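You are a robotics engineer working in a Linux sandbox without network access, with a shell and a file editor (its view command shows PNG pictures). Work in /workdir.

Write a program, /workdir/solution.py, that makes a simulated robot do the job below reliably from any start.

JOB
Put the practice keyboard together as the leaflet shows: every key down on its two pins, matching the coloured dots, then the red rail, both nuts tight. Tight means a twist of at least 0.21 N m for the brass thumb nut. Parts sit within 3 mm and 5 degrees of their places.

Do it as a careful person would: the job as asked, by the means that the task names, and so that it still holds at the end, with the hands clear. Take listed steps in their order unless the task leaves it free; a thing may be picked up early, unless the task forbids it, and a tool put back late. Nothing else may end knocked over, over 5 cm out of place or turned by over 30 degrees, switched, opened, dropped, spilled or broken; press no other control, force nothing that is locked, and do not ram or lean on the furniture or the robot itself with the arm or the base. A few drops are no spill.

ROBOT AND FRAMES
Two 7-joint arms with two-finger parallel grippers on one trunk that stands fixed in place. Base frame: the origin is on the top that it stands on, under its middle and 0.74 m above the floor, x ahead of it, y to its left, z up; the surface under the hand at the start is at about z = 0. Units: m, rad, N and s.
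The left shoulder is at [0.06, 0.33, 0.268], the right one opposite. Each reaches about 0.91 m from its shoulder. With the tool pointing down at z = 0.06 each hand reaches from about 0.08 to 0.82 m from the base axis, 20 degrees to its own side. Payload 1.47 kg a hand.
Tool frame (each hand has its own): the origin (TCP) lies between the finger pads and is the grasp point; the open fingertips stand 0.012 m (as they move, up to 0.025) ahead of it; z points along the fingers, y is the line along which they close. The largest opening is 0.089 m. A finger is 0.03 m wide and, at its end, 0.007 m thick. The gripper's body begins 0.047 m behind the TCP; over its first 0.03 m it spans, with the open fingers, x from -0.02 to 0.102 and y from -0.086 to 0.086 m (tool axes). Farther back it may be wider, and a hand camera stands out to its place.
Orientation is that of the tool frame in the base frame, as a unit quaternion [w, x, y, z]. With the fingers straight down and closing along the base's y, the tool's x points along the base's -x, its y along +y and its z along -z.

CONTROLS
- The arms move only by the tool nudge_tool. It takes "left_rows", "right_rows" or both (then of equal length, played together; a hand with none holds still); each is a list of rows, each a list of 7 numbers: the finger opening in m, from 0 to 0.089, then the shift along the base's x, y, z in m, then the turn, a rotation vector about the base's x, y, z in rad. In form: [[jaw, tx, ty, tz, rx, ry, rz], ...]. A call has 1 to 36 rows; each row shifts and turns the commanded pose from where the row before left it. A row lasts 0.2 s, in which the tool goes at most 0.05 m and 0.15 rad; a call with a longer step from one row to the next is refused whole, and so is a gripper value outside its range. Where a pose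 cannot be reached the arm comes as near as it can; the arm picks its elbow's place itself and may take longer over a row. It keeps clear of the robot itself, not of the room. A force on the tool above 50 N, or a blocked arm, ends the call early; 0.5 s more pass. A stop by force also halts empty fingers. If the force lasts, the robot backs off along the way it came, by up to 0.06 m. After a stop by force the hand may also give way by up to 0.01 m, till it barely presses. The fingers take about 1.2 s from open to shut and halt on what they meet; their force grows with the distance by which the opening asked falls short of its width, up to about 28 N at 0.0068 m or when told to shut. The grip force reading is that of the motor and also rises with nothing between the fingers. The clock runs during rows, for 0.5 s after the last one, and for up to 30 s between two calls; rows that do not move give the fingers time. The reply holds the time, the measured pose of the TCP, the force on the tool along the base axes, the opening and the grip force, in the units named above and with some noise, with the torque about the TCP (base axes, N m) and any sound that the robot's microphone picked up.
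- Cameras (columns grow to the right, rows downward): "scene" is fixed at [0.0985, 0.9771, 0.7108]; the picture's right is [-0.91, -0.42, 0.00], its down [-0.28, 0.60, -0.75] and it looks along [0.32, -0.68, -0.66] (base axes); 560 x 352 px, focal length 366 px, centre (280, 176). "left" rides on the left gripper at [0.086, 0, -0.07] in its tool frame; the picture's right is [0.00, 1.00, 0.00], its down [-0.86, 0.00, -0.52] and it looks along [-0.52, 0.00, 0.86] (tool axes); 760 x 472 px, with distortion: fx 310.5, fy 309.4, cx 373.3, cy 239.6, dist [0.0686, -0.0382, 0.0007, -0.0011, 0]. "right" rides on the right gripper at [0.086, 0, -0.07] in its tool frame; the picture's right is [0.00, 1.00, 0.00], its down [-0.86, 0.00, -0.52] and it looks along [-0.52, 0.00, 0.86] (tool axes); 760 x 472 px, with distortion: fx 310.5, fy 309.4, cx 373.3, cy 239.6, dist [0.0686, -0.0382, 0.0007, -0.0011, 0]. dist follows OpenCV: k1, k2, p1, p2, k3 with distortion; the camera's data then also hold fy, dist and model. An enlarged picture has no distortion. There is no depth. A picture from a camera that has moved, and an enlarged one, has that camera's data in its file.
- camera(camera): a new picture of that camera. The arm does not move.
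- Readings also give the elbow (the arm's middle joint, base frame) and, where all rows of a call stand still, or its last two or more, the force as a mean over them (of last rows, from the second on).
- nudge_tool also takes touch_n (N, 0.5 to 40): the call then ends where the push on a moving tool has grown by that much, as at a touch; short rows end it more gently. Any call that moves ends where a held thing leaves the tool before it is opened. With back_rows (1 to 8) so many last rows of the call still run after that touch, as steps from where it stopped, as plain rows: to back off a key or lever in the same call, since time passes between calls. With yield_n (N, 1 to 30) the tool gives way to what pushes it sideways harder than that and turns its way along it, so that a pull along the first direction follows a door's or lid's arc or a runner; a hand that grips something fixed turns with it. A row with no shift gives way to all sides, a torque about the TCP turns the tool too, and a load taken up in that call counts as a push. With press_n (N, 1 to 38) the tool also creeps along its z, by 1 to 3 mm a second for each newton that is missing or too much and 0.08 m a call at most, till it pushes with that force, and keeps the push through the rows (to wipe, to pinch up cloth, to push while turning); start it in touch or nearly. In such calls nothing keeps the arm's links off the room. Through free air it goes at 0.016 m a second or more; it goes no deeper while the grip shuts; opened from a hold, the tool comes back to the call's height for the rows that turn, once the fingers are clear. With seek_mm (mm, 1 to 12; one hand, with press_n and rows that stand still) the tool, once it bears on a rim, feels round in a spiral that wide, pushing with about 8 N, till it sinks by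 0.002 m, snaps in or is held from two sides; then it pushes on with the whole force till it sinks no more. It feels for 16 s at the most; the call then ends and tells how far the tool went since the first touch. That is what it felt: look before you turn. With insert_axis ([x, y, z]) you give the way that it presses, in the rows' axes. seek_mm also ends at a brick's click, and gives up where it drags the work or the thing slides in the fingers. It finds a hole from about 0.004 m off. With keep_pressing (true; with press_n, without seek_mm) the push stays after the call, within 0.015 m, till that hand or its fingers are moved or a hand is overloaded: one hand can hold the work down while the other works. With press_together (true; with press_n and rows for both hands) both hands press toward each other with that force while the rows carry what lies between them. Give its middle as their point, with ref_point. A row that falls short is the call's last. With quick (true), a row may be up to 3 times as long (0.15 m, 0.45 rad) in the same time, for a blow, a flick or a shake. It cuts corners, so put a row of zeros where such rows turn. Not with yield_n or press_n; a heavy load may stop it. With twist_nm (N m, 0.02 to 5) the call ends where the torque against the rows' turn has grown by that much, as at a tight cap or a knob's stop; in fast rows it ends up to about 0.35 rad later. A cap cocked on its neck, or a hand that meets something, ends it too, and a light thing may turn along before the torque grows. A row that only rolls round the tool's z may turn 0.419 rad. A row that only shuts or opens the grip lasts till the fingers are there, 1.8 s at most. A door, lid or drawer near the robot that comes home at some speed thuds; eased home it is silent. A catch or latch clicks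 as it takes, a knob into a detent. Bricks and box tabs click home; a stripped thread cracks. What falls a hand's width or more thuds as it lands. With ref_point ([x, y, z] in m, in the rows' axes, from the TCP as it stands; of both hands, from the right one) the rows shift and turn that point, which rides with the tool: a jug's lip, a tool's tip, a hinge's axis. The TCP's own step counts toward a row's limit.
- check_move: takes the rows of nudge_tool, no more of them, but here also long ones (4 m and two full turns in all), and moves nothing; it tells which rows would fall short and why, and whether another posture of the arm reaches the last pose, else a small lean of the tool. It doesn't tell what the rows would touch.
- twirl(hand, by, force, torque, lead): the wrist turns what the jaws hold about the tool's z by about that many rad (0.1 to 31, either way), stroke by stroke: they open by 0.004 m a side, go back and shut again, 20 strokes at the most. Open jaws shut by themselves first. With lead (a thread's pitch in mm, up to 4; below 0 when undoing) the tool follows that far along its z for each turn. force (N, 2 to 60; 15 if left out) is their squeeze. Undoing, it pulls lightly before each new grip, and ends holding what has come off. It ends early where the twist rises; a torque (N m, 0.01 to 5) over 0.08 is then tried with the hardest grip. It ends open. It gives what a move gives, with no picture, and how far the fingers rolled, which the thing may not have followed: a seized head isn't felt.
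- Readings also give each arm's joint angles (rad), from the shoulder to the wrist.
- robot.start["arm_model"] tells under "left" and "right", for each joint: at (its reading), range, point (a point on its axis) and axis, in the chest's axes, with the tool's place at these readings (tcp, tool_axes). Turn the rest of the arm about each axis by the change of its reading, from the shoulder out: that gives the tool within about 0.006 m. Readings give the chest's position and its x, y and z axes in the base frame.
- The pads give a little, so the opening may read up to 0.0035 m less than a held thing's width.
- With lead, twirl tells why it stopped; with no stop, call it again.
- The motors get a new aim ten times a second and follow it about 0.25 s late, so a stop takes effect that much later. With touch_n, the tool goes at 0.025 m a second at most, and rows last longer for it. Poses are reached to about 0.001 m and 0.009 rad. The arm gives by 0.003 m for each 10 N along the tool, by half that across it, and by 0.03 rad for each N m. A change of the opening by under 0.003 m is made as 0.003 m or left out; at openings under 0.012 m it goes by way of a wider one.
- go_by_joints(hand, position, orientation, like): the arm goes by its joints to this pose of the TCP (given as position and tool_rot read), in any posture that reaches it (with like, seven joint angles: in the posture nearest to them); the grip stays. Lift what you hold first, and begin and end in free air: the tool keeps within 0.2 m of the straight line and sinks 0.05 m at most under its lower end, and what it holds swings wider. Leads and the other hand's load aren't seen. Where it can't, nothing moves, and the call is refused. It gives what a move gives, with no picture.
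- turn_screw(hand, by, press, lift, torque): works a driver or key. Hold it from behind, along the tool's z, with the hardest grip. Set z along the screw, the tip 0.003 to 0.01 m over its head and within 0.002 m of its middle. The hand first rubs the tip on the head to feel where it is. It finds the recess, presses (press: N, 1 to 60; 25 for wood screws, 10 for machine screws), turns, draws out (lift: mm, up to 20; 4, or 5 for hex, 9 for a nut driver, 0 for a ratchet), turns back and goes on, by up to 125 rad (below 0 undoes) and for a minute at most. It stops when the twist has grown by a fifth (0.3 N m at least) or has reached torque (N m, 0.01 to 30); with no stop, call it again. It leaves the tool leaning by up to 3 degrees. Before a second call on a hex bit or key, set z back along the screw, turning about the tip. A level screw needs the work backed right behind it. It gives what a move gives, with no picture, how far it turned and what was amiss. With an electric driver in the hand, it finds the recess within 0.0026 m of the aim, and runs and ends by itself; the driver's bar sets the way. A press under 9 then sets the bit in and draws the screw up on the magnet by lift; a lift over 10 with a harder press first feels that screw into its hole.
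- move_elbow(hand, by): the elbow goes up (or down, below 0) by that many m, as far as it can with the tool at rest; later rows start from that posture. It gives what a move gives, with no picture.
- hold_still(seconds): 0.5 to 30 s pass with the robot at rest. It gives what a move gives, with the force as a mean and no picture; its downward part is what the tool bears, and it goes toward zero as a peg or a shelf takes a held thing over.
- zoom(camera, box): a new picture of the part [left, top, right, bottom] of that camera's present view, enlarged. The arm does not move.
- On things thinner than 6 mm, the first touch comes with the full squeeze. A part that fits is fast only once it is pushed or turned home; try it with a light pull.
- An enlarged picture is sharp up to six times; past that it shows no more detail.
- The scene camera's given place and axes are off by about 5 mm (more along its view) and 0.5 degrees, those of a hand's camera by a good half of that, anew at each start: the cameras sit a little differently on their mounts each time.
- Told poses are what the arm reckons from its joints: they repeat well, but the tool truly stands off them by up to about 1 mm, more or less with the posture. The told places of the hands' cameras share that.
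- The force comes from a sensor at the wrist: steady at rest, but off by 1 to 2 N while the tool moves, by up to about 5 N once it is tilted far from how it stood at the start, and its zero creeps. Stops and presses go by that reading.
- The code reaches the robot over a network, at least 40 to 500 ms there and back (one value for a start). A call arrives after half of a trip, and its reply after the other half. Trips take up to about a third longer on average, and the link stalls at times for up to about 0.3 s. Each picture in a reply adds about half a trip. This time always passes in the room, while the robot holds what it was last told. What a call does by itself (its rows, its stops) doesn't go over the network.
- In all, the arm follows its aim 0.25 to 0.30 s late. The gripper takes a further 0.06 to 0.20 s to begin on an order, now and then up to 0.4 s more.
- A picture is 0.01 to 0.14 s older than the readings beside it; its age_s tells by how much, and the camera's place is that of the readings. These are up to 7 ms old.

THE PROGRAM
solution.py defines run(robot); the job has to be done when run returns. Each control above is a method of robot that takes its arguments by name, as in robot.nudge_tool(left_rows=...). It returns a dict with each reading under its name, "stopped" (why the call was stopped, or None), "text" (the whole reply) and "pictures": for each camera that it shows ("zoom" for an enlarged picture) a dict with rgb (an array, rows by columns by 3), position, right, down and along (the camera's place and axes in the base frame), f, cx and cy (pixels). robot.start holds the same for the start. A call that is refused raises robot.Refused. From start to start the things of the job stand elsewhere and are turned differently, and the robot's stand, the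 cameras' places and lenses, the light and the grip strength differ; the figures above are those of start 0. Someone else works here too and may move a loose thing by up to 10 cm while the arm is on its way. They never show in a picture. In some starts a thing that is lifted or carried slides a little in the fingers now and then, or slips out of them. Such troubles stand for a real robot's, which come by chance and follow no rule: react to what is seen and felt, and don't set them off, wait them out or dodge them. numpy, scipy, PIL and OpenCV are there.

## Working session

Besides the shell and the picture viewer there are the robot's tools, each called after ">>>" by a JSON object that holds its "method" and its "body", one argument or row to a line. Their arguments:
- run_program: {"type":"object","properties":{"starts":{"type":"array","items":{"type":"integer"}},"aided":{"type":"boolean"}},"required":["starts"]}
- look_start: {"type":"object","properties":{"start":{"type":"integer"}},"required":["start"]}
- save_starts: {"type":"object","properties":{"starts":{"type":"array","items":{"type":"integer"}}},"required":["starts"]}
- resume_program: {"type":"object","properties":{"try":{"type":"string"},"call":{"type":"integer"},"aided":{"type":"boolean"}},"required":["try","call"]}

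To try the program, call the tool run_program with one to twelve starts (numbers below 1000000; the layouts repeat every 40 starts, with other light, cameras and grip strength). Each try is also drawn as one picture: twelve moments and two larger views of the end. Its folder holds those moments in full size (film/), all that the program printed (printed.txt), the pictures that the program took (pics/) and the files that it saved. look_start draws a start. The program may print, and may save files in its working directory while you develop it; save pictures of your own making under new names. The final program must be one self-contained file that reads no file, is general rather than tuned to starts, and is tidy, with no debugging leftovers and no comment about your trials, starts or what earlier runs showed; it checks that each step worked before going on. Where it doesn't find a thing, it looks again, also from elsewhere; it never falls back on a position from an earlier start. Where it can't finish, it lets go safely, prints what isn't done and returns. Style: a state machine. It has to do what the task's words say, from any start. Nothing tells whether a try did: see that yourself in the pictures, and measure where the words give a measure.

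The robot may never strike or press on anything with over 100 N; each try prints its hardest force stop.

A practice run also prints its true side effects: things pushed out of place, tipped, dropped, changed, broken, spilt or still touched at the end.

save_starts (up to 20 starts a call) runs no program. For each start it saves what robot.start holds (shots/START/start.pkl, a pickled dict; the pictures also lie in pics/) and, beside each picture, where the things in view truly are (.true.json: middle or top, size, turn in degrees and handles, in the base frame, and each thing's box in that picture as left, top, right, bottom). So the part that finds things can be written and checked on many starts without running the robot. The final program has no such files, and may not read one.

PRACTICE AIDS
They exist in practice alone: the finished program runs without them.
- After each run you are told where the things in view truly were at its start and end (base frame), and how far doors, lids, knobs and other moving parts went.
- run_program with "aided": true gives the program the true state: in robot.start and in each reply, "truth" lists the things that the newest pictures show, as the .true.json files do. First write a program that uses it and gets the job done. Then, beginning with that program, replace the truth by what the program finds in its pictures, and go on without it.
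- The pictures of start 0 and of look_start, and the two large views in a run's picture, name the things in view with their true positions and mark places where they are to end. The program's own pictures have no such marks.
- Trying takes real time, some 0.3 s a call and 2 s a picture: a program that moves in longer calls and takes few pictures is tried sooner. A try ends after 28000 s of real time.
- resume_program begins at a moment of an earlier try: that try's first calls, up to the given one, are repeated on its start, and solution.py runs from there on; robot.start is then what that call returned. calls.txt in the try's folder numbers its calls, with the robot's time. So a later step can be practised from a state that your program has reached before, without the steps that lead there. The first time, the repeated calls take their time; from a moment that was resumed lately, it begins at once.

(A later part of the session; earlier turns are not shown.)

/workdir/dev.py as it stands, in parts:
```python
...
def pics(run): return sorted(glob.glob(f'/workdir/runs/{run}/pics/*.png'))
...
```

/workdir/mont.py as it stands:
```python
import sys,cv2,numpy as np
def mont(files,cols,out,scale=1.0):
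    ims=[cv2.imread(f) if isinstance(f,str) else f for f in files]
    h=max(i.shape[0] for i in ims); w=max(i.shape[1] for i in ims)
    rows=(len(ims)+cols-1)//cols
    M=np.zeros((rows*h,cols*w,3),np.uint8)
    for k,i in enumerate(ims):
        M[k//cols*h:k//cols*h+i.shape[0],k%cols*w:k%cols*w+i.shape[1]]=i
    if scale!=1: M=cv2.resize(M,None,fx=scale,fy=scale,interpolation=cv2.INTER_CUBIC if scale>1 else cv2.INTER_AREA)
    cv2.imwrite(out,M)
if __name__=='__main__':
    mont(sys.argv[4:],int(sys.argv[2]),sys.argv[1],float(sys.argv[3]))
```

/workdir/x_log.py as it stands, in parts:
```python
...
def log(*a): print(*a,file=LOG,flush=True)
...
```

>>> {"method": "run_program", "body": {
  "starts": [0,1,2,3,4,5,6,7,8,9,10,17],
  "aided": true
}}

```text
start 0: the program ran to its end; ended at 929 s after 491 calls; force stops 0; side effects: none; picture: runs/025_start0/film.png
truly, at the start (base frame, m): key frame middle [0.411, 0.094, 0.042], turned -94.0 degrees; white c key middle [0.483, -0.362, 0.011], turned 99.0 degrees; white d key middle [0.375, 0.323, 0.011], turned -89.0 degrees; white e key middle [0.382, -0.067, 0.011], turned -90.0 degrees; white f key middle [0.42, -0.282, 0.011], turned -88.0 degrees; white g key middle [0.39, 0.244, 0.011], turned -90.0 degrees; white a key middle [0.386, -0.165, 0.011], turned -91.0 degrees; white b key middle [0.302, 0.547, 0.011], turned -115.0 degrees; white top c key middle [0.39, 0.425, 0.011], turned -90.0 degrees; black key middle [0.398, 0.278, 0.017], turned -91.0 degrees; black key middle [0.367, 0.373, 0.017], turned -92.0 degrees; black key middle [0.416, 0.458, 0.017], turned -90.0 degrees; black key middle [0.462, -0.109, 0.017], turned -89.0 degrees; black key middle [0.188, -0.209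, 0.017], turned 94.0 degrees; key stop rail middle [0.177, 0.101, 0.007], turned 88.0 degrees; brass thumb nut middle [0.133, 0.146, 0.008], turned -93.0 degrees
truly, at the end (base frame, m): key frame middle [0.412, 0.094, 0.042], turned -94.0 degrees; white c key middle [0.423, 0.176, 0.042], turned -94.0 degrees; white d key middle [0.422, 0.152, 0.042], turned -94.0 degrees; white e key middle [0.42, 0.129, 0.042], turned -94.0 degrees; white f key middle [0.419, 0.105, 0.042], turned -94.0 degrees; white g key middle [0.417, 0.082, 0.042], turned -94.0 degrees; white a key middle [0.416, 0.058, 0.042], turned -94.0 degrees; white b key middle [0.413, 0.035, 0.042], turned -94.0 degrees; white top c key middle [0.412, 0.012, 0.042], turned -94.0 degrees; black key middle [0.447, 0.164, 0.048], turned -94.0 degrees; black key middle [0.446, 0.137, 0.048], turned -93.0 degrees; black key middle [0.444, 0.096, 0.048], turned -94.0 degrees; black key middle [0.441, 0.069, 0.048], turned -94.0 degrees; black key middle [0.44, 0.042, 0.048], turned -94.0 degrees; key stop rail middle [0.492, 0.088, 0.064], turned 86.0 degrees; brass thumb nut middle [0.133, 0.146, 0.008], turned -93.0 degrees
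Not done: thumb nut 1
Not done: thumb nut 2
fitted 14 {'survey': 1, 'calibrate': 1, 'choose': 15, 'locate': 15, 'grasp': 15, 'carry': 16, 'lower': 16, 'release': 15, 'inspect': 24, 'tighten': 1, 'finish': 1} grip 28.5 real 1863 cpu 42

start 1: the program ran to its end; ended at 756 s after 377 calls; force stops 0; side effects: none; picture: runs/025_start1/film.png
truly, at the start (base frame, m): key frame middle [0.402, 0.09, 0.042], turned -90.0 degrees; white c key middle [0.128, -0.058, 0.011], turned -175.0 degrees; white d key middle [0.375, 0.329, 0.011], turned -90.0 degrees; white e key middle [0.365, -0.065, 0.011], turned -87.0 degrees; white f key middle [0.32, -0.328, 0.011], turned -110.0 degrees; white g key middle [0.304, 0.242, 0.011], turned -94.0 degrees; white a key middle [0.459, -0.188, 0.011], turned 96.0 degrees; white b key middle [0.331, 0.537, 0.011], turned -104.0 degrees; white top c key middle [0.39, 0.415, 0.011], turned -90.0 degrees; black key middle [0.416, 0.287, 0.017], turned -90.0 degrees; black key middle [0.393, 0.37, 0.017], turned -94.0 degrees; black key middle [0.398, 0.461, 0.017], turned -88.0 degrees; black key middle [0.481, -0.126, 0.017], turned -89.0 degrees; black key middle [0.408, -0.243, 0.017], turned -91.0 degrees; key stop rail middle [0.18, 0.083, 0.007], turned -90.0 degrees; brass thumb nut middle [0.057, 0.177, 0.008], turned 43.0 degrees
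truly, at the end (base frame, m): key frame middle [0.402, 0.09, 0.042], turned -90.0 degrees; white c key middle [0.407, 0.172, 0.042], turned -90.0 degrees; white b key middle [0.331, 0.537, 0.011], turned -104.0 degrees; white top c key middle [0.39, 0.415, 0.011], turned -90.0 degrees; black key middle [0.416, 0.287, 0.017], turned -90.0 degrees; black key middle [0.393, 0.37, 0.017], turned -94.0 degrees; black key middle [0.398, 0.461, 0.017], turned -88.0 degrees; black key middle [0.408, -0.243, 0.017], turned -91.0 degrees; key stop rail middle [0.18, 0.083, 0.007], turned -90.0 degrees; brass thumb nut middle [0.057, 0.177, 0.008], turned 43.0 degrees; brass thumb nut middle [0.119, 0.18, 0.008], turned 52.0 degrees; tall valve middle [0.36, -0.531, 0.057], turned -90.0 degrees; short valve middle [0.29, -0.531, 0.041], turned -90.0 degrees; tall valve middle [0.29, -0.465, 0.057], turned -90.0 degrees; fat valve middle [0.43, -0.531, 0.062], turned -90.0 degrees; tall valve middle [0.36, -0.465, 0.057], turned -90.0 degrees
Not done: white key A
Not done: white key B
Not done: white key top C
Not done: black key 1
Not done: black key 2
Not done: black key 3
Not done: black key 4
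Not done: black key 5
Not done: red rail
Not done: thumb nut 1
Not done: thumb nut 2
fitted 5 {'survey': 11, 'calibrate': 11, 'choose': 18, 'locate': 8, 'grasp': 8, 'shift': 1, 'carry': 6, 'lower': 5, 'release': 5, 'inspect': 5, 'recover': 1, 'finish': 1} grip 28.4 real 1077 cpu 143

start 2: the program ran to its end; ended at 659 s after 266 calls; force stops 0; side effects: none; picture: runs/025_start2/film.png
truly, at the start (base frame, m): key frame middle [0.488, -0.014, 0.042], turned 87.0 degrees; white c key middle [0.346, -0.305, 0.011], turned -90.0 degrees; white d key middle [0.366, 0.228, 0.011], turned -88.0 degrees; white e key middle [0.37, -0.171, 0.011], turned -89.0 degrees; white f key middle [0.55, -0.397, 0.011], turned 84.0 degrees; white g key middle [0.386, 0.14, 0.011], turned -87.0 degrees; white a key middle [0.372, -0.245, 0.011], turned -90.0 degrees; white b key middle [0.197, 0.443, 0.011], turned -96.0 degrees; white top c key middle [0.39, 0.315, 0.011], turned -90.0 degrees; black key middle [0.416, 0.187, 0.017], turned -90.0 degrees; black key middle [0.283, 0.272, 0.017], turned 91.0 degrees; black key middle [0.355, 0.366, 0.017], turned -99.0 degrees; black key middle [0.415, -0.207, 0.017], turned -90.0 degrees; black key middle [0.415, -0.341, 0.017], turned -90.0 degrees; key stop rail middle [0.116, 0.059, 0.007], turned 73.0 degrees; brass thumb nut middle [0.295, -0.112, 0.008], turned -121.0 degrees
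truly, at the end (base frame, m): key frame middle [0.488, -0.014, 0.042], turned 87.0 degrees; white c key middle [0.478, -0.095, 0.042], turned 87.0 degrees; white d key middle [0.377, 0.244, 0.009], turned -3.0 degrees; white e key middle [0.37, -0.171, 0.011], turned -89.0 degrees; white f key middle [0.55, -0.397, 0.011], turned 84.0 degrees; white g key middle [0.386, 0.14, 0.011], turned -87.0 degrees; white a key middle [0.372, -0.245, 0.011], turned -90.0 degrees; white b key middle [0.197, 0.443, 0.011], turned -96.0 degrees; white top c key middle [0.39, 0.315, 0.011], turned -90.0 degrees; black key middle [0.416, 0.187, 0.017], turned -90.0 degrees; black key middle [0.283, 0.272, 0.017], turned 91.0 degrees; black key middle [0.355, 0.366, 0.017], turned -99.0 degrees; black key middle [0.415, -0.207, 0.017], turned -90.0 degrees; black key middle [0.415, -0.341, 0.017], turned -90.0 degrees; key stop rail middle [0.116, 0.059, 0.007], turned 73.0 degrees; brass thumb nut middle [0.295, -0.112, 0.008], turned -121.0 degrees
Not done: white key D
Not done: white key E
Not done: white key F
Not done: white key G
Not done: white key A
Not done: white key B
Not done: white key top C
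Not done: black key 1
Not done: black key 2
Not done: black key 3
Not done: black key 4
Not done: black key 5
Not done: red rail
Not done: thumb nut 1
Not done: thumb nut 2
fitted 1 {'survey': 11, 'calibrate': 11, 'choose': 12, 'locate': 2, 'grasp': 2, 'carry': 2, 'lower': 1, 'release': 1, 'inspect': 1, 'recover': 1, 'finish': 1} grip 28.8 real 848 cpu 144

start 3: the program ran to its end; ended at 1025 s after 554 calls; force stops 0; side effects: none; picture: runs/025_start3/film.png
truly, at the start (base frame, m): key frame middle [0.36, 0.033, 0.042], turned -88.0 degrees; white c key middle [0.444, -0.266, 0.011], turned -93.0 degrees; white d key middle [0.318, 0.28, 0.011], turned -93.0 degrees; white e key middle [0.34, -0.114, 0.011], turned -90.0 degrees; white f key middle [0.334, -0.315, 0.011], turned -91.0 degrees; white g key middle [0.312, 0.2, 0.011], turned -91.0 degrees; white a key middle [0.385, -0.216, 0.011], turned -90.0 degrees; white b key middle [0.334, 0.444, 0.011], turned -90.0 degrees; white top c key middle [0.324, 0.367, 0.011], turned -93.0 degrees; black key middle [0.366, 0.237, 0.017], turned -90.0 degrees; black key middle [0.366, 0.323, 0.017], turned -90.0 degrees; black key middle [0.366, 0.408, 0.017], turned -90.0 degrees; black key middle [0.433, -0.151, 0.017], turned 88.0 degrees; black key middle [0.309, -0.39, 0.017], turned -98.0 degrees; key stop rail middle [0.159, -0.008, 0.007], turned -92.0 degrees; brass thumb nut middle [0.059, 0.223, 0.008], turned -127.0 degrees
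truly, at the end (base frame, m): key frame middle [0.359, 0.034, 0.042], turned -87.0 degrees; white c key middle [0.361, 0.117, 0.042], turned -87.0 degrees; white d key middle [0.362, 0.093, 0.042], turned -87.0 degrees; white e key middle [0.364, 0.07, 0.042], turned -87.0 degrees; white f key middle [0.365, 0.046, 0.042], turned -87.0 degrees; white g key middle [0.366, 0.023, 0.042], turned -87.0 degrees; white a key middle [0.367, -0.001, 0.042], turned -87.0 degrees; white b key middle [0.368, -0.024, 0.042], turned -87.0 degrees; white top c key middle [0.369, -0.047, 0.042], turned -87.0 degrees; black key middle [0.386, 0.108, 0.048], turned -87.0 degrees; black key middle [0.388, 0.081, 0.048], turned -87.0 degrees; black key middle [0.39, 0.039, 0.048], turned -88.0 degrees; black key middle [0.392, 0.012, 0.048], turned -87.0 degrees; black key middle [0.393, -0.015, 0.048], turned -88.0 degrees; key stop rail middle [0.44, 0.038, 0.064], turned -87.0 degrees; brass thumb nut middle [0.434, 0.142, 0.079], turned 120.0 degrees
A hand could not be moved clear.
Not done: thumb nut 2
fitted 15 {'survey': 10, 'calibrate': 3, 'choose': 30, 'locate': 20, 'grasp': 19, 'carry': 16, 'lower': 15, 'release': 15, 'inspect': 16, 'recover': 12, 'tighten': 1, 'finish': 1} grip 28.6 real 1769 cpu 62

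start 4: the program ran to its end; ended at 484 s after 320 calls; force stops 0; side effects: none; picture: runs/025_start4/film.png
truly, at the start (base frame, m): key frame middle [0.429, 0.104, 0.042], turned -90.0 degrees; white c key middle [0.308, -0.219, 0.011], turned -95.0 degrees; white d key middle [0.356, 0.367, 0.011], turned -89.0 degrees; white e key middle [0.427, -0.057, 0.011], turned -84.0 degrees; white f key middle [0.513, -0.317, 0.011], turned -90.0 degrees; white g key middle [0.39, 0.244, 0.011], turned -90.0 degrees; white a key middle [0.404, -0.157, 0.011], turned -92.0 degrees; white b key middle [0.39, 0.501, 0.011], turned -90.0 degrees; white top c key middle [0.172, 0.356, 0.011], turned -174.0 degrees; black key middle [0.411, 0.312, 0.017], turned -89.0 degrees; black key middle [0.364, 0.545, 0.017], turned 90.0 degrees; black key middle [0.404, 0.434, 0.017], turned -90.0 degrees; black key middle [0.415, -0.107, 0.017], turned -90.0 degrees; black key middle [0.132, -0.041, 0.017], turned -162.0 degrees; key stop rail middle [0.22, 0.088, 0.007], turned -90.0 degrees; brass thumb nut middle [0.168, 0.123, 0.008], turned 81.0 degrees
truly, at the end (base frame, m): key frame middle [0.429, 0.104, 0.042], turned -90.0 degrees; white c key middle [0.435, 0.186, 0.042], turned -90.0 degrees; white d key middle [0.435, 0.163, 0.042], turned -90.0 degrees; white e key middle [0.434, 0.139, 0.042], turned -90.0 degrees; white f key middle [0.435, 0.116, 0.042], turned -90.0 degrees; white g key middle [0.435, 0.092, 0.042], turned -90.0 degrees; white a key middle [0.434, 0.069, 0.042], turned -90.0 degrees; white b key middle [0.435, 0.046, 0.042], turned -90.0 degrees; white top c key middle [0.172, 0.356, 0.011], turned -174.0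 degrees; black key middle [0.411, 0.312, 0.017], turned -89.0 degrees; black key middle [0.364, 0.545, 0.017], turned 90.0 degrees; black key middle [0.404, 0.434, 0.017], turned -90.0 degrees; black key middle [0.415, -0.107, 0.017], turned -90.0 degrees; black key middle [0.132, -0.041, 0.017], turned -162.0 degrees; key stop rail middle [0.22, 0.088, 0.007], turned -90.0 degrees; brass thumb nut middle [0.168, 0.123, 0.008], turned 81.0 degrees
A hand could not be moved clear.
Not done: white key top C
Not done: black key 1
Not done: black key 2
Not done: black key 3
Not done: black key 4
Not done: black key 5
Not done: red rail
Not done: thumb nut 1
Not done: thumb nut 2
fitted 7 {'survey': 10, 'calibrate': 2, 'choose': 20, 'locate': 11, 'grasp': 9, 'carry': 7, 'lower': 7, 'release': 7, 'inspect': 7, 'shift': 2, 'recover': 8, 'finish': 1} grip 28.3 real 679 cpu 42

start 5: the program ran to its end; ended at 507 s after 265 calls; force stops 0; side effects: kb top c is still touched; picture: runs/025_start5/film.png
truly, at the start (base frame, m): key frame middle [0.453, -0.1, 0.042], turned 92.0 degrees; white c key middle [0.382, -0.547, 0.011], turned -83.0 degrees; white d key middle [0.371, 0.135, 0.011], turned -89.0 degrees; white e key middle [0.35, -0.252, 0.011], turned -92.0 degrees; white f key middle [0.433, -0.48, 0.011], turned -90.0 degrees; white g key middle [0.39, 0.044, 0.011], turned -90.0 degrees; white a key middle [0.331, -0.382, 0.011], turned -87.0 degrees; white b key middle [0.337, 0.329, 0.011], turned -104.0 degrees; white top c key middle [0.379, 0.215, 0.011], turned -94.0 degrees; black key middle [0.384, 0.095, 0.017], turned -88.0 degrees; black key middle [0.416, 0.173, 0.017], turned -90.0 degrees; black key middle [0.416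, 0.258, 0.017], turned -90.0 degrees; black key middle [0.348, -0.323, 0.017], turned -96.0 degrees; black key middle [0.413, -0.428, 0.017], turned -86.0 degrees; key stop rail middle [0.154, -0.1, 0.007], turned 177.0 degrees; brass thumb nut middle [0.119, 0.183, 0.008], turned -161.0 degrees
truly, at the end (base frame, m): key frame middle [0.453, -0.1, 0.042], turned 92.0 degrees; white c key middle [0.45, -0.183, 0.042], turned 92.0 degrees; white d key middle [0.45, -0.159, 0.042], turned 92.0 degrees; white e key middle [0.448, -0.136, 0.042], turned 92.0 degrees; white f key middle [0.448, -0.112, 0.042], turned 92.0 degrees; white g key middle [0.447, -0.089, 0.042], turned 92.0 degrees; white a key middle [0.446, -0.065, 0.042], turned 92.0 degrees; white b key middle [0.445, -0.042, 0.042], turned 92.0 degrees; white top c key middle [0.521, -0.121, 0.186], turned 92.0 degrees; black key middle [0.384, 0.095, 0.017], turned -88.0 degrees; black key middle [0.416, 0.173, 0.017], turned -90.0 degrees; black key middle [0.416, 0.258, 0.017], turned -90.0 degrees; black key middle [0.348, -0.323, 0.017], turned -96.0 degrees; black key middle [0.413, -0.428, 0.017], turned -86.0 degrees; brass thumb nut middle [0.188, -0.307, 0.008], turned 73.0 degrees; tall valve middle [0.29, -0.665, 0.057], turned -90.0 degrees
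A hand could not be moved clear.
Not done: white key top C
Not done: black key 1
Not done: black key 2
Not done: black key 3
Not done: black key 4
Not done: black key 5
Not done: red rail
Not done: thumb nut 1
Not done: thumb nut 2
fitted 7 {'survey': 1, 'calibrate': 1, 'choose': 10, 'locate': 10, 'grasp': 10, 'shift': 7, 'carry': 13, 'lower': 7, 'release': 7, 'inspect': 7, 'recover': 10, 'finish': 1} grip 29.0 real 679 cpu 34

start 6: the program ran to its end; ended at 259 s after 157 calls; force stops 0; side effects: none; picture: runs/025_start6/film.png
truly, at the start (base frame, m): key frame middle [0.477, 0.037, 0.042], turned -90.0 degrees; white c key middle [0.499, -0.215, 0.011], turned -94.0 degrees; white d key middle [0.371, 0.521, 0.011], turned -88.0 degrees; white e key middle [0.388, -0.11, 0.011], turned -89.0 degrees; white f key middle [0.497, -0.34, 0.011], turned -96.0 degrees; white g key middle [0.389, 0.193, 0.011], turned -90.0 degrees; white a key middle [0.116, 0.018, 0.011], turned -172.0 degrees; white b key middle [0.39, 0.451, 0.011], turned -90.0 degrees; white top c key middle [0.389, 0.365, 0.011], turned -92.0 degrees; black key middle [0.385, 0.245, 0.017], turned -81.0 degrees; black key middle [0.395, 0.321, 0.017], turned -93.0 degrees; black key middle [0.416, 0.408, 0.017], turned -90.0 degrees; black key middle [0.38, -0.148, 0.017], turned -89.0 degrees; black key middle [0.422, -0.279, 0.017], turned -93.0 degrees; key stop rail middle [0.184, 0.122, 0.007], turned -91.0 degrees; brass thumb nut middle [0.243, 0.237, 0.008], turned 171.0 degrees
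truly, at the end (base frame, m): key frame middle [0.477, 0.037, 0.042], turned -90.0 degrees; white c key middle [0.482, 0.12, 0.042], turned -90.0 degrees; white d key middle [0.483, 0.096, 0.042], turned -90.0 degrees; white e key middle [0.483, 0.073, 0.042], turned -90.0 degrees; white f key middle [0.497, -0.34, 0.011], turned -96.0 degrees; white g key middle [0.389, 0.193, 0.011], turned -90.0 degrees; white b key middle [0.39, 0.451, 0.011], turned -90.0 degrees; white top c key middle [0.389, 0.365, 0.011], turned -92.0 degrees; black key middle [0.385, 0.245, 0.017], turned -81.0 degrees; black key middle [0.395, 0.321, 0.017], turned -93.0 degrees; black key middle [0.416, 0.408, 0.017], turned -90.0 degrees; black key middle [0.38, -0.148, 0.017], turned -89.0 degrees; black key middle [0.422, -0.279, 0.017], turned -93.0 degrees; key stop rail middle [0.184, 0.122, 0.007], turned -91.0 degrees; brass thumb nut middle [0.243, 0.237, 0.008], turned 171.0 degrees; brass thumb nut middle [0.192, -0.166, 0.008], turned -82.0 degrees
Not done: white key F
Not done: white key G
Not done: white key A
Not done: white key B
Not done: white key top C
Not done: black key 1
Not done: black key 2
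Not done: black key 3
Not done: black key 4
Not done: black key 5
Not done: red rail
Not done: thumb nut 1
Not done: thumb nut 2
fitted 3 {'survey': 1, 'calibrate': 1, 'choose': 14, 'locate': 3, 'grasp': 3, 'carry': 3, 'lower': 3, 'release': 3, 'inspect': 3, 'recover': 10, 'finish': 1} grip 28.5 real 323 cpu 22

start 7: the program ran to its end; ended at 1011 s after 544 calls; force stops 0; side effects: none; picture: runs/025_start7/film.png
truly, at the start (base frame, m): key frame middle [0.381, -0.097, 0.042], turned -91.0 degrees; white c key middle [0.41, -0.39, 0.011], turned -91.0 degrees; white d key middle [0.385, 0.121, 0.011], turned -91.0 degrees; white e key middle [0.42, -0.265, 0.011], turned -89.0 degrees; white f key middle [0.384, -0.517, 0.011], turned 80.0 degrees; white g key middle [0.39, 0.044, 0.011], turned -90.0 degrees; white a key middle [0.39, -0.35, 0.011], turned -90.0 degrees; white b key middle [0.331, 0.309, 0.011], turned 89.0 degrees; white top c key middle [0.386, 0.232, 0.011], turned -100.0 degrees; black key middle [0.416, 0.087, 0.017], turned -90.0 degrees; black key middle [0.399, 0.167, 0.017], turned -93.0 degrees; black key middle [0.371, 0.395, 0.017], turned -98.0 degrees; black key middle [0.412, -0.31, 0.017], turned -92.0 degrees; black key middle [0.444, -0.436, 0.017], turned -92.0 degrees; key stop rail middle [0.127, 0.129, 0.007], turned 77.0 degrees; brass thumb nut middle [0.183, -0.171, 0.008], turned -148.0 degrees
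truly, at the end (base frame, m): key frame middle [0.381, -0.097, 0.042], turned -91.0 degrees; white f key middle [0.386, -0.086, 0.042], turned -91.0 degrees; white g key middle [0.386, -0.109, 0.042], turned -91.0 degrees; white a key middle [0.387, -0.133, 0.042], turned -91.0 degrees; white b key middle [0.386, -0.156, 0.042], turned -91.0 degrees; white top c key middle [0.386, -0.18, 0.042], turned -91.0 degrees; black key middle [0.414, 0.127, 0.006], turned 52.0 degrees; key stop rail middle [0.127, 0.129, 0.007], turned 77.0 degrees; brass thumb nut middle [0.183, -0.171, 0.008], turned -148.0 degrees; brass thumb nut middle [0.12, -0.164, 0.008], turned 154.0 degrees; tall valve middle [0.29, -0.665, 0.057], turned -90.0 degrees; tall valve middle [0.36, -0.665, 0.057], turned -90.0 degrees; tall valve middle [0.36, -0.731, 0.057], turned -90.0 degrees; short valve middle [0.29, -0.731, 0.041], turned -90.0 degrees; tall valve middle [0.43, -0.665, 0.057], turned -90.0 degrees; fat valve middle [0.43, -0.731, 0.062], turned -90.0 degrees
Not done: black key 5
Not done: red rail
Not done: thumb nut 1
Not done: thumb nut 2
fitted 12 {'survey': 12, 'calibrate': 12, 'choose': 28, 'locate': 16, 'grasp': 16, 'carry': 14, 'lower': 12, 'release': 12, 'inspect': 12, 'recover': 2, 'finish': 1} grip 22.5 real 1395 cpu 138

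start 8: the program ran to its end; ended at 900 s after 490 calls; force stops 0; side effects: none; picture: runs/025_start8/film.png
truly, at the start (base frame, m): key frame middle [0.417, -0.112, 0.042], turned -92.0 degrees; white c key middle [0.307, -0.397, 0.011], turned -89.0 degrees; white d key middle [0.373, 0.129, 0.011], turned -93.0 degrees; white e key middle [0.409, -0.26, 0.011], turned -91.0 degrees; white f key middle [0.481, -0.576, 0.011], turned 78.0 degrees; white g key middle [0.384, 0.041, 0.011], turned -93.0 degrees; white a key middle [0.386, -0.347, 0.011], turned -88.0 degrees; white b key middle [0.373, 0.316, 0.011], turned -89.0 degrees; white top c key middle [0.387, 0.197, 0.011], turned -81.0 degrees; black key middle [0.416, 0.087, 0.017], turned -90.0 degrees; black key middle [0.112, 0.14, 0.017], turned 152.0 degrees; black key middle [0.416, 0.258, 0.017], turned -90.0 degrees; black key middle [0.415, -0.307, 0.017], turned -90.0 degrees; black key middle [0.412, -0.472, 0.017], turned -70.0 degrees; key stop rail middle [0.202, -0.189, 0.007], turned -86.0 degrees; brass thumb nut middle [0.125, -0.053, 0.008], turned 67.0 degrees
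truly, at the end (base frame, m): key frame middle [0.417, -0.112, 0.042], turned -92.0 degrees; white c key middle [0.425, -0.03, 0.042], turned -92.0 degrees; white d key middle [0.425, -0.053, 0.042], turned -92.0 degrees; white e key middle [0.424, -0.077, 0.042], turned -92.0 degrees; white f key middle [0.423, -0.101, 0.042], turned -92.0 degrees; white g key middle [0.422, -0.124, 0.042], turned -92.0 degrees; white a key middle [0.422, -0.148, 0.042], turned -92.0 degrees; white b key middle [0.421, -0.171, 0.042], turned -92.0 degrees; white top c key middle [0.42, -0.195, 0.042], turned -92.0 degrees; black key middle [0.448, -0.137, 0.048], turned -92.0 degrees; black key middle [0.45, -0.068, 0.048], turned -92.0 degrees; black key middle [0.447, -0.163, 0.048], turned -91.0 degrees; black key middle [0.449, -0.041, 0.048], turned -92.0 degrees; black key middle [0.448, -0.11, 0.048], turned -92.0 degrees; key stop rail middle [0.496, -0.114, 0.064], turned -92.0 degrees; brass thumb nut middle [0.5, -0.011, 0.079], turned 7.0 degrees
Not done: thumb nut 1
Not done: thumb nut 2
fitted 14 {'survey': 1, 'calibrate': 1, 'choose': 17, 'locate': 17, 'grasp': 16, 'carry': 17, 'lower': 17, 'release': 15, 'inspect': 24, 'tighten': 1, 'finish': 1} grip 28.7 real 1617 cpu 47

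start 9: the program ran to its end; ended at 801 s after 415 calls; force stops 0; side effects: none; picture: runs/025_start9/film.png
truly, at the start (base frame, m): key frame middle [0.401, 0.084, 0.042], turned -89.0 degrees; white c key middle [0.408, -0.196, 0.011], turned -90.0 degrees; white d key middle [0.331, 0.352, 0.011], turned 90.0 degrees; white e key middle [0.366, -0.068, 0.011], turned -90.0 degrees; white f key middle [0.441, -0.285, 0.011], turned -91.0 degrees; white g key middle [0.363, 0.233, 0.011], turned -88.0 degrees; white a key middle [0.352, -0.347, 0.011], turned -83.0 degrees; white b key middle [0.331, 0.501, 0.011], turned -94.0 degrees; white top c key middle [0.384, 0.402, 0.011], turned -93.0 degrees; black key middle [0.384, 0.29, 0.017], turned -92.0 degrees; black key middle [0.34, 0.597, 0.017], turned -76.0 degrees; black key middle [0.363, 0.451, 0.017], turned -86.0 degrees; black key middle [0.448, -0.107, 0.017], turned -89.0 degrees; black key middle [0.416, -0.243, 0.017], turned -91.0 degrees; key stop rail middle [0.155, 0.084, 0.007], turned 73.0 degrees; brass thumb nut middle [0.161, 0.255, 0.008], turned -166.0 degrees
truly, at the end (base frame, m): key frame middle [0.401, 0.084, 0.042], turned -89.0 degrees; white c key middle [0.405, 0.166, 0.042], turned -88.0 degrees; white d key middle [0.406, 0.143, 0.042], turned -89.0 degrees; white e key middle [0.406, 0.119, 0.042], turned -89.0 degrees; white f key middle [0.406, 0.096, 0.042], turned -88.0 degrees; white g key middle [0.407, 0.072, 0.042], turned -89.0 degrees; white a key middle [0.408, 0.049, 0.042], turned -89.0 degrees; white b key middle [0.409, 0.026, 0.042], turned -88.0 degrees; white top c key middle [0.38, 0.415, 0.011], turned 6.0 degrees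; black key middle [0.384, 0.29, 0.017], turned -92.0 degrees; black key middle [0.34, 0.597, 0.017], turned -76.0 degrees; black key middle [0.363, 0.451, 0.017], turned -86.0 degrees; black key middle [0.448, -0.107, 0.017], turned -89.0 degrees; black key middle [0.416, -0.243, 0.017], turned -91.0 degrees; key stop rail middle [0.155, 0.084, 0.007], turned 73.0 degrees; brass thumb nut middle [0.289, -0.12, 0.008], turned 99.0 degrees
Not done: white key top C
Not done: black key 1
Not done: black key 2
Not done: black key 3
Not done: black key 4
Not done: black key 5
Not done: red rail
Not done: thumb nut 1
Not done: thumb nut 2
fitted 7 {'survey': 11, 'calibrate': 11, 'choose': 20, 'locate': 10, 'grasp': 10, 'carry': 8, 'lower': 7, 'release': 7, 'inspect': 7, 'recover': 1, 'finish': 1} grip 28.5 real 1042 cpu 115

start 10: the program ran to its end; ended at 968 s after 516 calls; force stops 0; side effects: none; picture: runs/025_start10/film.png
truly, at the start (base frame, m): key frame middle [0.413, -0.062, 0.042], turned -94.0 degrees; white c key middle [0.323, -0.352, 0.011], turned -84.0 degrees; white d key middle [0.356, 0.185, 0.011], turned -92.0 degrees; white e key middle [0.39, -0.214, 0.011], turned -90.0 degrees; white f key middle [0.511, -0.513, 0.011], turned 80.0 degrees; white g key middle [0.374, 0.096, 0.011], turned -89.0 degrees; white a key middle [0.38, -0.291, 0.011], turned -90.0 degrees; white b key middle [0.372, 0.399, 0.011], turned -88.0 degrees; white top c key middle [0.367, 0.273, 0.011], turned -91.0 degrees; black key middle [0.416, 0.137, 0.017], turned -90.0 degrees; black key middle [0.411, 0.233, 0.017], turned -91.0 degrees; black key middle [0.36, 0.346, 0.017], turned -96.0 degrees; black key middle [0.431, -0.253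, 0.017], turned -90.0 degrees; black key middle [0.291, -0.422, 0.017], turned 86.0 degrees; key stop rail middle [0.186, -0.035, 0.007], turned -90.0 degrees; brass thumb nut middle [0.12, 0.078, 0.008], turned 20.0 degrees
truly, at the end (base frame, m): key frame middle [0.413, -0.062, 0.042], turned -94.0 degrees; white c key middle [0.425, 0.02, 0.042], turned -94.0 degrees; white d key middle [0.424, -0.004, 0.042], turned -94.0 degrees; white e key middle [0.422, -0.027, 0.042], turned -94.0 degrees; white f key middle [0.42, -0.05, 0.042], turned -94.0 degrees; white g key middle [0.418, -0.074, 0.042], turned -94.0 degrees; white a key middle [0.416, -0.097, 0.042], turned -94.0 degrees; white b key middle [0.415, -0.121, 0.042], turned -94.0 degrees; white top c key middle [0.413, -0.144, 0.042], turned -94.0 degrees; black key middle [0.448, 0.009, 0.048], turned -94.0 degrees; black key middle [0.445, -0.061, 0.048], turned -94.0 degrees; black key middle [0.441, -0.114, 0.048], turned -94.0 degrees; black key middle [0.448, -0.019, 0.048], turned -94.0 degrees; black key middle [0.443, -0.087, 0.048], turned -94.0 degrees; key stop rail middle [0.493, -0.067, 0.064], turned -94.0 degrees; brass thumb nut middle [0.501, 0.036, 0.079], turned 46.0 degrees
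Not done: thumb nut 1
Not done: thumb nut 2
fitted 14 {'survey': 2, 'calibrate': 2, 'choose': 17, 'locate': 16, 'grasp': 16, 'carry': 18, 'lower': 17, 'release': 15, 'inspect': 24, 'recover': 1, 'tighten': 1, 'finish': 1} grip 24.6 real 1695 cpu 45

start 17: the program ran to its end; ended at 402 s after 219 calls; force stops 0; side effects: none; picture: runs/025_start17/film.png
truly, at the start (base frame, m): key frame middle [0.421, -0.203, 0.042], turned -91.0 degrees; white c key middle [0.39, -0.498, 0.011], turned -90.0 degrees; white d key middle [0.104, 0.047, 0.011], turned 174.0 degrees; white e key middle [0.438, -0.377, 0.011], turned -92.0 degrees; white f key middle [0.449, -0.574, 0.011], turned -76.0 degrees; white g key middle [0.39, -0.056, 0.011], turned -90.0 degrees; white a key middle [0.481, -0.433, 0.011], turned 84.0 degrees; white b key middle [0.288, 0.19, 0.011], turned -88.0 degrees; white top c key middle [0.374, 0.118, 0.011], turned -85.0 degrees; black key middle [0.343, 0.028, 0.017], turned -84.0 degrees; black key middle [0.416, 0.073, 0.017], turned -90.0 degrees; black key middle [0.298, 0.262, 0.017], turned 85.0 degrees; black key middle [0.21, -0.528, 0.017], turned -174.0 degrees; black key middle [0.385, -0.699, 0.017], turned -89.0 degrees; key stop rail middle [0.224, -0.218, 0.007], turned -83.0 degrees; brass thumb nut middle [0.16, -0.285, 0.008], turned -37.0 degrees
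truly, at the end (base frame, m): key frame middle [0.421, -0.203, 0.042], turned -91.0 degrees; white c key middle [0.428, -0.121, 0.042], turned -91.0 degrees; white d key middle [0.428, -0.144, 0.042], turned -91.0 degrees; white e key middle [0.427, -0.168, 0.042], turned -91.0 degrees; white f key middle [0.426, -0.191, 0.042], turned -91.0 degrees; white g key middle [0.426, -0.215, 0.042], turned -91.0 degrees; white a key middle [0.426, -0.238, 0.042], turned -91.0 degrees; white b key middle [0.288, 0.19, 0.011], turned -88.0 degrees; white top c key middle [0.374, 0.118, 0.011], turned -85.0 degrees; black key middle [0.343, 0.028, 0.017], turned -84.0 degrees; black key middle [0.416, 0.073, 0.017], turned -90.0 degrees; black key middle [0.298, 0.262, 0.017], turned 85.0 degrees; black key middle [0.21, -0.528, 0.017], turned -174.0 degrees; black key middle [0.385, -0.699, 0.017], turned -89.0 degrees; key stop rail middle [0.224, -0.218, 0.007], turned -83.0 degrees; brass thumb nut middle [0.099, -0.21, 0.008], turned -63.0 degrees
A hand could not be moved clear.
Not done: white key B
Not done: white key top C
Not done: black key 1
Not done: black key 2
Not done: black key 3
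Not done: black key 4
Not done: black key 5
Not done: red rail
Not done: thumb nut 1
Not done: thumb nut 2
fitted 6 {'survey': 11, 'calibrate': 1, 'choose': 17, 'locate': 7, 'grasp': 6, 'carry': 6, 'lower': 6, 'release': 6, 'inspect': 6, 'recover': 10, 'finish': 1} grip 28.4 real 511 cpu 28
```

```bash
cd /workdir && cat > summ.py <<'EOF'
import sys,re,glob
def summ(run,most=14):
    L=open(f'runs/{run}/log.txt').read().split('\n'); st=''; out=[]; last=None
    for n,l in enumerate(L):
        if l and l[0]!=' ': st=' '.join(l.split(' elbow')[0].split()[:1]+l.split(' elbow')[0].split()[5:])
        if l.startswith('      !') and 'move_elbow' in l: continue
        if l.startswith('      !') and 'as much as was asked' in l: continue
        if l.startswith('      !') and 'tighten' in st and 'twist' in l: continue
        if l.startswith(('      !','      ?')) or ('short' in l and 'CARRY' in l) or (l.startswith('    off') and 'CHOOSE' not in l):
            t=re.sub(r'nudge_tool |hand out of reach, approached as far as the arm can: row \d+ |\(1 is at the shoulder\)|stopped in ','',l.strip())
            if 'short' in l and 'CARRY' in l: t=t[t.index('held'):]
            key=(st.split()[0],re.sub(r'[-\d. ]+','',t)[:50])
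            if key!=last and key not in [o[0] for o in out[-3:]] or 'left the' in t: out.append((key,f'{n+1} {st}: {t[:190]}'))
            last=key
    print('==',run)
    for k,o in out[:most]: print('  ',o)
for r in sys.argv[1:]:
    for d in sorted(glob.glob(f'runs/{r}*')): summ(d[5:])
EOF
python3 summ.py 025
```

```text
== 025_start0
   189 lower white key B left: held [0.3 -0.8 -2.3 | 0 -8 5] short 6.4 CARRY
   323 locate black key 5 left: ! 318  ["left (row 29: the arm would meet the robot's body; short by 0.039 m and 0.035 rad)"] [0.26 0.06 0.37]
   387 tighten thumb nut 1 left: ! 463 row 5 (left hand): the torque grew by the amount asked [] [0.5  0.19 0.1 ]
   395 inspect thumb nut 1 left: off [0. 0. 0.] INSPECT
== 025_start1
   37 locate white key C left: ! 52  ['left (row 35: joint 1 at its end ; short by 0.033 m and 0.07 rad)'] [ 0.17 -0.07  0.17]
   41 grasp white key C left: ! 55  ['left (row 6: joint 1 at its end ; short by 0.005 m and 0.0 rad)'] [ 0.14 -0.11  0.14]
   177 carry white key A right: ! 192 row 11 (right hand): the held thing left the tool [] [ 0.43 -0.08  0.17]
   183 survey white key A right: ? tilted 61 white a key [0.444, -0.071, 0.058] 164.0 12
== 025_start10
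   304 lower black key 4 right: held [-1.2 -1.0 -1.8 | 0 -0 1] short 6.8 CARRY
   352 carry red rail right: ! 347 row 4 (right hand): the held thing left the tool [] [ 0.19 -0.02  0.17]
   412 tighten thumb nut 1 left: ! 488 row 9 (left hand): the torque grew by the amount asked [] [0.5  0.04 0.1 ]
   420 inspect thumb nut 1 left: off [0. 0. 0.] INSPECT
== 025_start17
   175 locate white key B right: ! 175  ['right (row 7: joint 1 at its end ; short by 0.01 m and 0.0 rad)'] [0.36 0.11 0.17]
   183 survey white key B right: ! 179  ['right (row 1: joint 1 at its end ; short by 0.024 m and 0.017 rad)'] [0.36 0.11 0.2 ]
   185 recover white key B right: ! 181  ['right (row 1: joint 1 at its end ; short by 0.007 m and 0.0 rad)'] [0.36 0.11 0.21]
   250 finish white key B right: ! 219  ['right (row 1: joint 1 at its end ; short by 0.008 m and 0.0 rad)'] [0.37 0.1  0.36]
== 025_start2
   66 carry white key D left: ! 82 row 4 (left hand): the held thing left the tool [] [0.41 0.23 0.17]
   72 survey white key D left: ? tilted 33 white d key [0.377, 0.244, 0.009] -3.0 90
== 025_start3
   88 carry white key E right: ! 104 row 4 (right hand): the held thing left the tool [] [ 0.39 -0.12  0.17]
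   304 choose black key 3 left: ! 313  ['left (row 5: joint 1 at its end ; short by 0.017 m and 0.0 rad)'] [ 0.37 -0.07  0.35]
   306 recover black key 4 left: ! 315  ['left (row 2: joint 1 at its end ; short by 0.009 m and 0.017 rad)'] [ 0.37 -0.07  0.36]
   401 tighten thumb nut 1 left: ! 490 row 15 (left hand): the torque grew by the amount asked [] [0.44 0.14 0.1 ]
   409 inspect thumb nut 1 left: off [0. 0. 0.] INSPECT
   418 locate thumb nut 2 right: ! 504  ['right (row 29: the arm would meet the other arm; short by 0.011 m and 0.0 rad)'] [0.19 0.16 0.2 ]
   422 grasp thumb nut 2 right: ! 506  ['right (row 1: the arm would meet the other arm; short by 0.036 m and 0.07 rad)'] [0.19 0.16 0.2 ]
   456 survey thumb nut 2 right: ! 526  ['right (row 1: the arm would meet the other arm; short by 0.007 m and 0.0 rad)'] [0.13 0.23 0.36]
   458 recover thumb nut 2 right: ! 528  ['right (row 1: the arm would meet the other arm; short by 0.01 m and 0.0 rad)'] [0.13 0.23 0.36]
   503 finish thumb nut 2 right: ! 554  ['right (row 1: the arm would meet the other arm; short by 0.007 m and 0.0 rad)'] [0.13 0.23 0.36]
== 025_start4
   218 locate white key top C right: ! 245 row 31 (right hand): the arm was blocked (arm near the robot's body) [] [0.18 0.27 0.17]
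   220 locate white key top C right: ! 247  ['right (row 5: the arm is stretched; short by 0.03 m and 0.035 rad)'] [0.31 0.27 0.33]
   231 locate white key top C right: ! 284  ['right (row 34: the arm would meet the other arm; short by 0.027 m and 0.0 rad)'] [0.22 0.24 0.18]
   239 survey white key top C right: ! 288  ['right (row 1: the arm would meet the other arm; short by 0.047 m and 0.0 rad)'] [0.22 0.24 0.18]
   241 recover white key top C right: ! 290  ['right (row 1: the arm would meet the other arm; short by 0.02 m and 0.0 rad)'] [0.22 0.24 0.18]
   293 finish white key top C right: ! 320  ['right (row 1: the arm would meet the other arm; short by 0.047 m and 0.0 rad)'] [0.22 0.24 0.18]
== 025_start5
   232 shift white key top C left: ! 236  ['left (row 2: joint 1 at its end ; short by 0.021 m and 0.035 rad)'] [ 0.42 -0.12  0.19]
== 025_start6
   83 locate white key E left: ! 95  ['left (row 3: joint 1 at its end ; short by 0.026 m and 0.017 rad)'] [ 0.42 -0.1   0.17]
   105 choose white key E left: ! 115  ['left (row 4: joint 1 at its end ; short by 0.02 m and 0.0 rad)'] [ 0.47 -0.02  0.31]
   107 recover white key F left: ! 117  ['left (row 1: joint 1 at its end ; short by 0.006 m and 0.0 rad)'] [ 0.47 -0.02  0.31]
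== 025_start7
   89 carry white key E right: ! 104 row 4 (right hand): the held thing left the tool [] [ 0.49 -0.27  0.17]
   308 carry black key 3 left: ! 320 row 4 (left hand): the held thing left the tool ['heard: thud'] [0.44 0.09 0.17]
   314 locate black key 3 left: ? tilted 101 black key [0.414, 0.127, 0.006] 52.0 90
== 025_start8
   386 lower thumb nut 1 right: held [0.6 0.4 -0.4 | -0 -2 -0] short 6.2 CARRY
   408 tighten thumb nut 1 right: ! 462 row 4 (right hand): the torque grew by the amount asked [] [ 0.5  -0.01  0.1 ]
   416 inspect thumb nut 1 right: off [0. 0. 0.] INSPECT
== 025_start9
   219 carry white key top C left: ! 231 row 3 (left hand): the held thing left the tool ['heard: thud'] [0.39 0.3  0.17]
   225 survey white key top C left: ? tilted 72 white top c key [0.38, 0.415, 0.011] 6.0 90
```

```bash
cd /workdir && sed -n 90,97p runs/025_start6/calls.txt | cut -c1-300; sed -n 78,108p runs/025_start6/log.txt | cut -c1-150 | grep -v ' p[0-9]'; sed -n 225,236p runs/025_start5/log.txt | cut -c1-200
```

```text
90 174.8 s nudge_tool
91 176.0 s nudge_tool
92 177.7 s nudge_tool
93 177.9 s camera
94 179.4 s nudge_tool
95 180.9 s nudge_tool
96 181.1 s camera
97 183.1 s nudge_tool
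    off [1.05 0.38 0.37] CHOOSE
choose call 93 t 177.7 white key D left elbow z 0.449
    plan left cost 0.71 open 0.0199 grasp [38.1 0.0 37.0 | 0 0 0] 
locate call 94 t 179.4 white key E left elbow z 0.45
      ! 95 nudge_tool  ['left hand out of reach, approached as far as the arm can: row 3 (row 3: joint 1 at its end (1 is at the shoulder); short by 0
    plan left cost 0.70 open 0.0169 grasp [38.1 0.0 37.0 | 0 0 0] 
grasp call 96 t 180.9 white key E left elbow z 0.366
    F [ 0.3 -0.5  0.5] [0.07 0.01 0.01] w 0.0129 held [0.0 0.0 0.0 | 0 0 0]  CARRY
carry call 101 t 192.7 white key E left elbow z 0.3331
    F [ 0.   0.1 -0.1] [ 0.   -0.04  0.02] w 0.0129 held [-0.6 1.1 -0.4 | -0 -1 0]  LOWER
lower call 104 t 196.0 white key E left elbow z 0.3559
    F [ 0.  -0.1 -0.6] [0.02 0.   0.  ] w 0.0129 held [-0.4 1.4 -0.5 | -0 -6 1] short 0.5 RELEASE
release call 108 t 201.3 white key E left elbow z 0.346
inspect call 110 t 204.6 white key E left elbow z 0.3589
    off [0.92 0.3  1.08] CHOOSE
choose call 113 t 207.3 white key E left elbow z 0.3527
      ! 115 nudge_tool  ['left hand out of reach, approached as far as the arm can: row 4 (row 4: joint 1 at its end (1 is at the shoulder); short by 
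recover call 115 t 210.7 white key F left elbow z 0.4251
      ! 117 nudge_tool  ['left hand out of reach, approached as far as the arm can: row 1 (row 1: joint 1 at its end (1 is at the shoulder); short by 
      ! 118 move_elbow  ['left hand out of reach, approached as far as the arm can: row 1'] [ 0.47 -0.02  0.31]
      ! 231 move_elbow  ['left hand out of reach, approached as far as the arm can: row 1'] [ 0.44 -0.05  0.19]
carry call 231 t 466.7 white key top C left elbow z 0.5439
    p75 search top C [-3.0 -0.1 -1.5 | -0 -12 8] sh 0.37 n 70 col 0.02
    F [ 0.  -0.5 -0.8] [0.07 0.12 0.02] w 0.022 held [0.0 0.0 0.0 | 0 0 0]  RECOVER
recover call 233 t 467.8 white key top C left elbow z 0.523
      ! 235 move_elbow  ['left hand out of reach, approached as far as the arm can: row 1'] [ 0.44 -0.08  0.19]
shift call 235 t 470.5 white key top C left elbow z 0.5309
      ! 236 nudge_tool  ['left hand out of reach, approached as far as the arm can: row 2 (row 2: joint 1 at its end (1 is at the shoulder); short by 0.021 m and 0.035 rad)'] [ 0.42 -0.12  0.19]
recover call 236 t 472.0 white key top C left elbow z 0.423
      ! 238 move_elbow  ['left hand out of reach, approached as far as the arm can: row 1'] [ 0.42 -0.12  0.21]
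carry call 238 t 474.1 white key top C left elbow z 0.4442
    p76 search top C [-0.5 -0.3 -1.0 | 0 17 -13] sh 0.33 n 73 col 0.06
```

```bash
cd /workdir && sed -n 200,224p runs/025_start5/log.txt | cut -c1-170; cat > t10.py <<'EOF'
from dev import *
from mont import mont
P=pics('025_start5')
ims=[cv2.imread(P[i]) for i in (73,74,75)]+[cv2.imread(pics('025_start1')[61])]
cv2.imwrite('v/a.png',np.vstack([np.hstack(ims[:2]),np.hstack(ims[2:])]))
EOF
python3 t10.py
```

```text
    p68 search dots [-1.6 -0.7 -0.1 | 0 -0 3] sh 0.74 n 103 col 0.00
    p68 fit frame [0.1 -0.1 0.0 | 0 0 -0] sh 0.70 n 168 col 0.00
    F [-0.7 -0.3  0.4] [0.03 0.   0.02] w 0.012 held [-2.5 -0.1 -0.8 | 0 4 1]  LOWER
lower call 209 t 426.0 white key B left elbow z 0.539
    p69 search B [0.2 -0.3 -0.1 | 0 -4 0] sh 0.88 n 69 col 0.53
    p70 search B [0.0 0.1 -0.7 | -0 4 2] sh 0.72 n 67 col 0.39
    F [-0.2 -0.1 -0.5] [ 0.03 -0.02  0.  ] w 0.012 held [-2.3 -0.2 -1.6 | 0 4 2] short -0.2 RELEASE
release call 213 t 430.9 white key B left elbow z 0.5191
inspect call 215 t 434.2 white key B left elbow z 0.5309
    p71 search dots [0.2 -0.1 -0.1 | 0 -0 0] sh 0.92 n 107 col 0.01
    p71 fit frame [0.1 -0.1 0.1 | 0 0 -1] sh 0.80 n 165 col 0.01
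    p71 fit B [0.5 -0.0 0.4 | -0 -3 -0] sh 0.96 n 116 col 0.81
    off [0.53 0.07 0.75] CHOOSE
choose call 218 t 436.9 white key B left elbow z 0.4951
    plan left cost 0.63 open 0.0293 grasp [38.1 0.0 36.9 | 0 0 0] 
locate call 219 t 438.5 white key top C left elbow z 0.4971
    p72 detect top C [389.8 214.6 -0.3 | -0 -1 -67] 1.00 144 0.97
    plan left cost 0.63 open 0.0293 grasp [38.1 0.0 36.9 | 0 0 0] 
grasp call 221 t 445.8 white key top C left elbow z 0.3819
    p73 fit top C [-0.4 0.1 -0.1 | -0 1 -0] sh 1.00 n 90 col 0.68
    F [-0.4  0.3  0.3] [ 0.01 -0.12  0.01] w 0.022 held [0.0 0.0 0.0 | 0 0 0]  CARRY
carry call 226 t 457.0 white key top C left elbow z 0.345
    p74 search top C [-0.3 -0.2 -0.9 | 0 16 -1] sh 0.32 n 69 col 0.05
    F [-0.5 -0.2 -0.6] [0.03 0.06 0.  ] w 0.022 held [0.0 0.0 0.0 | 0 0 0]  RECOVER
recover call 229 t 464.0 white key top C left elbow z 0.5332
```

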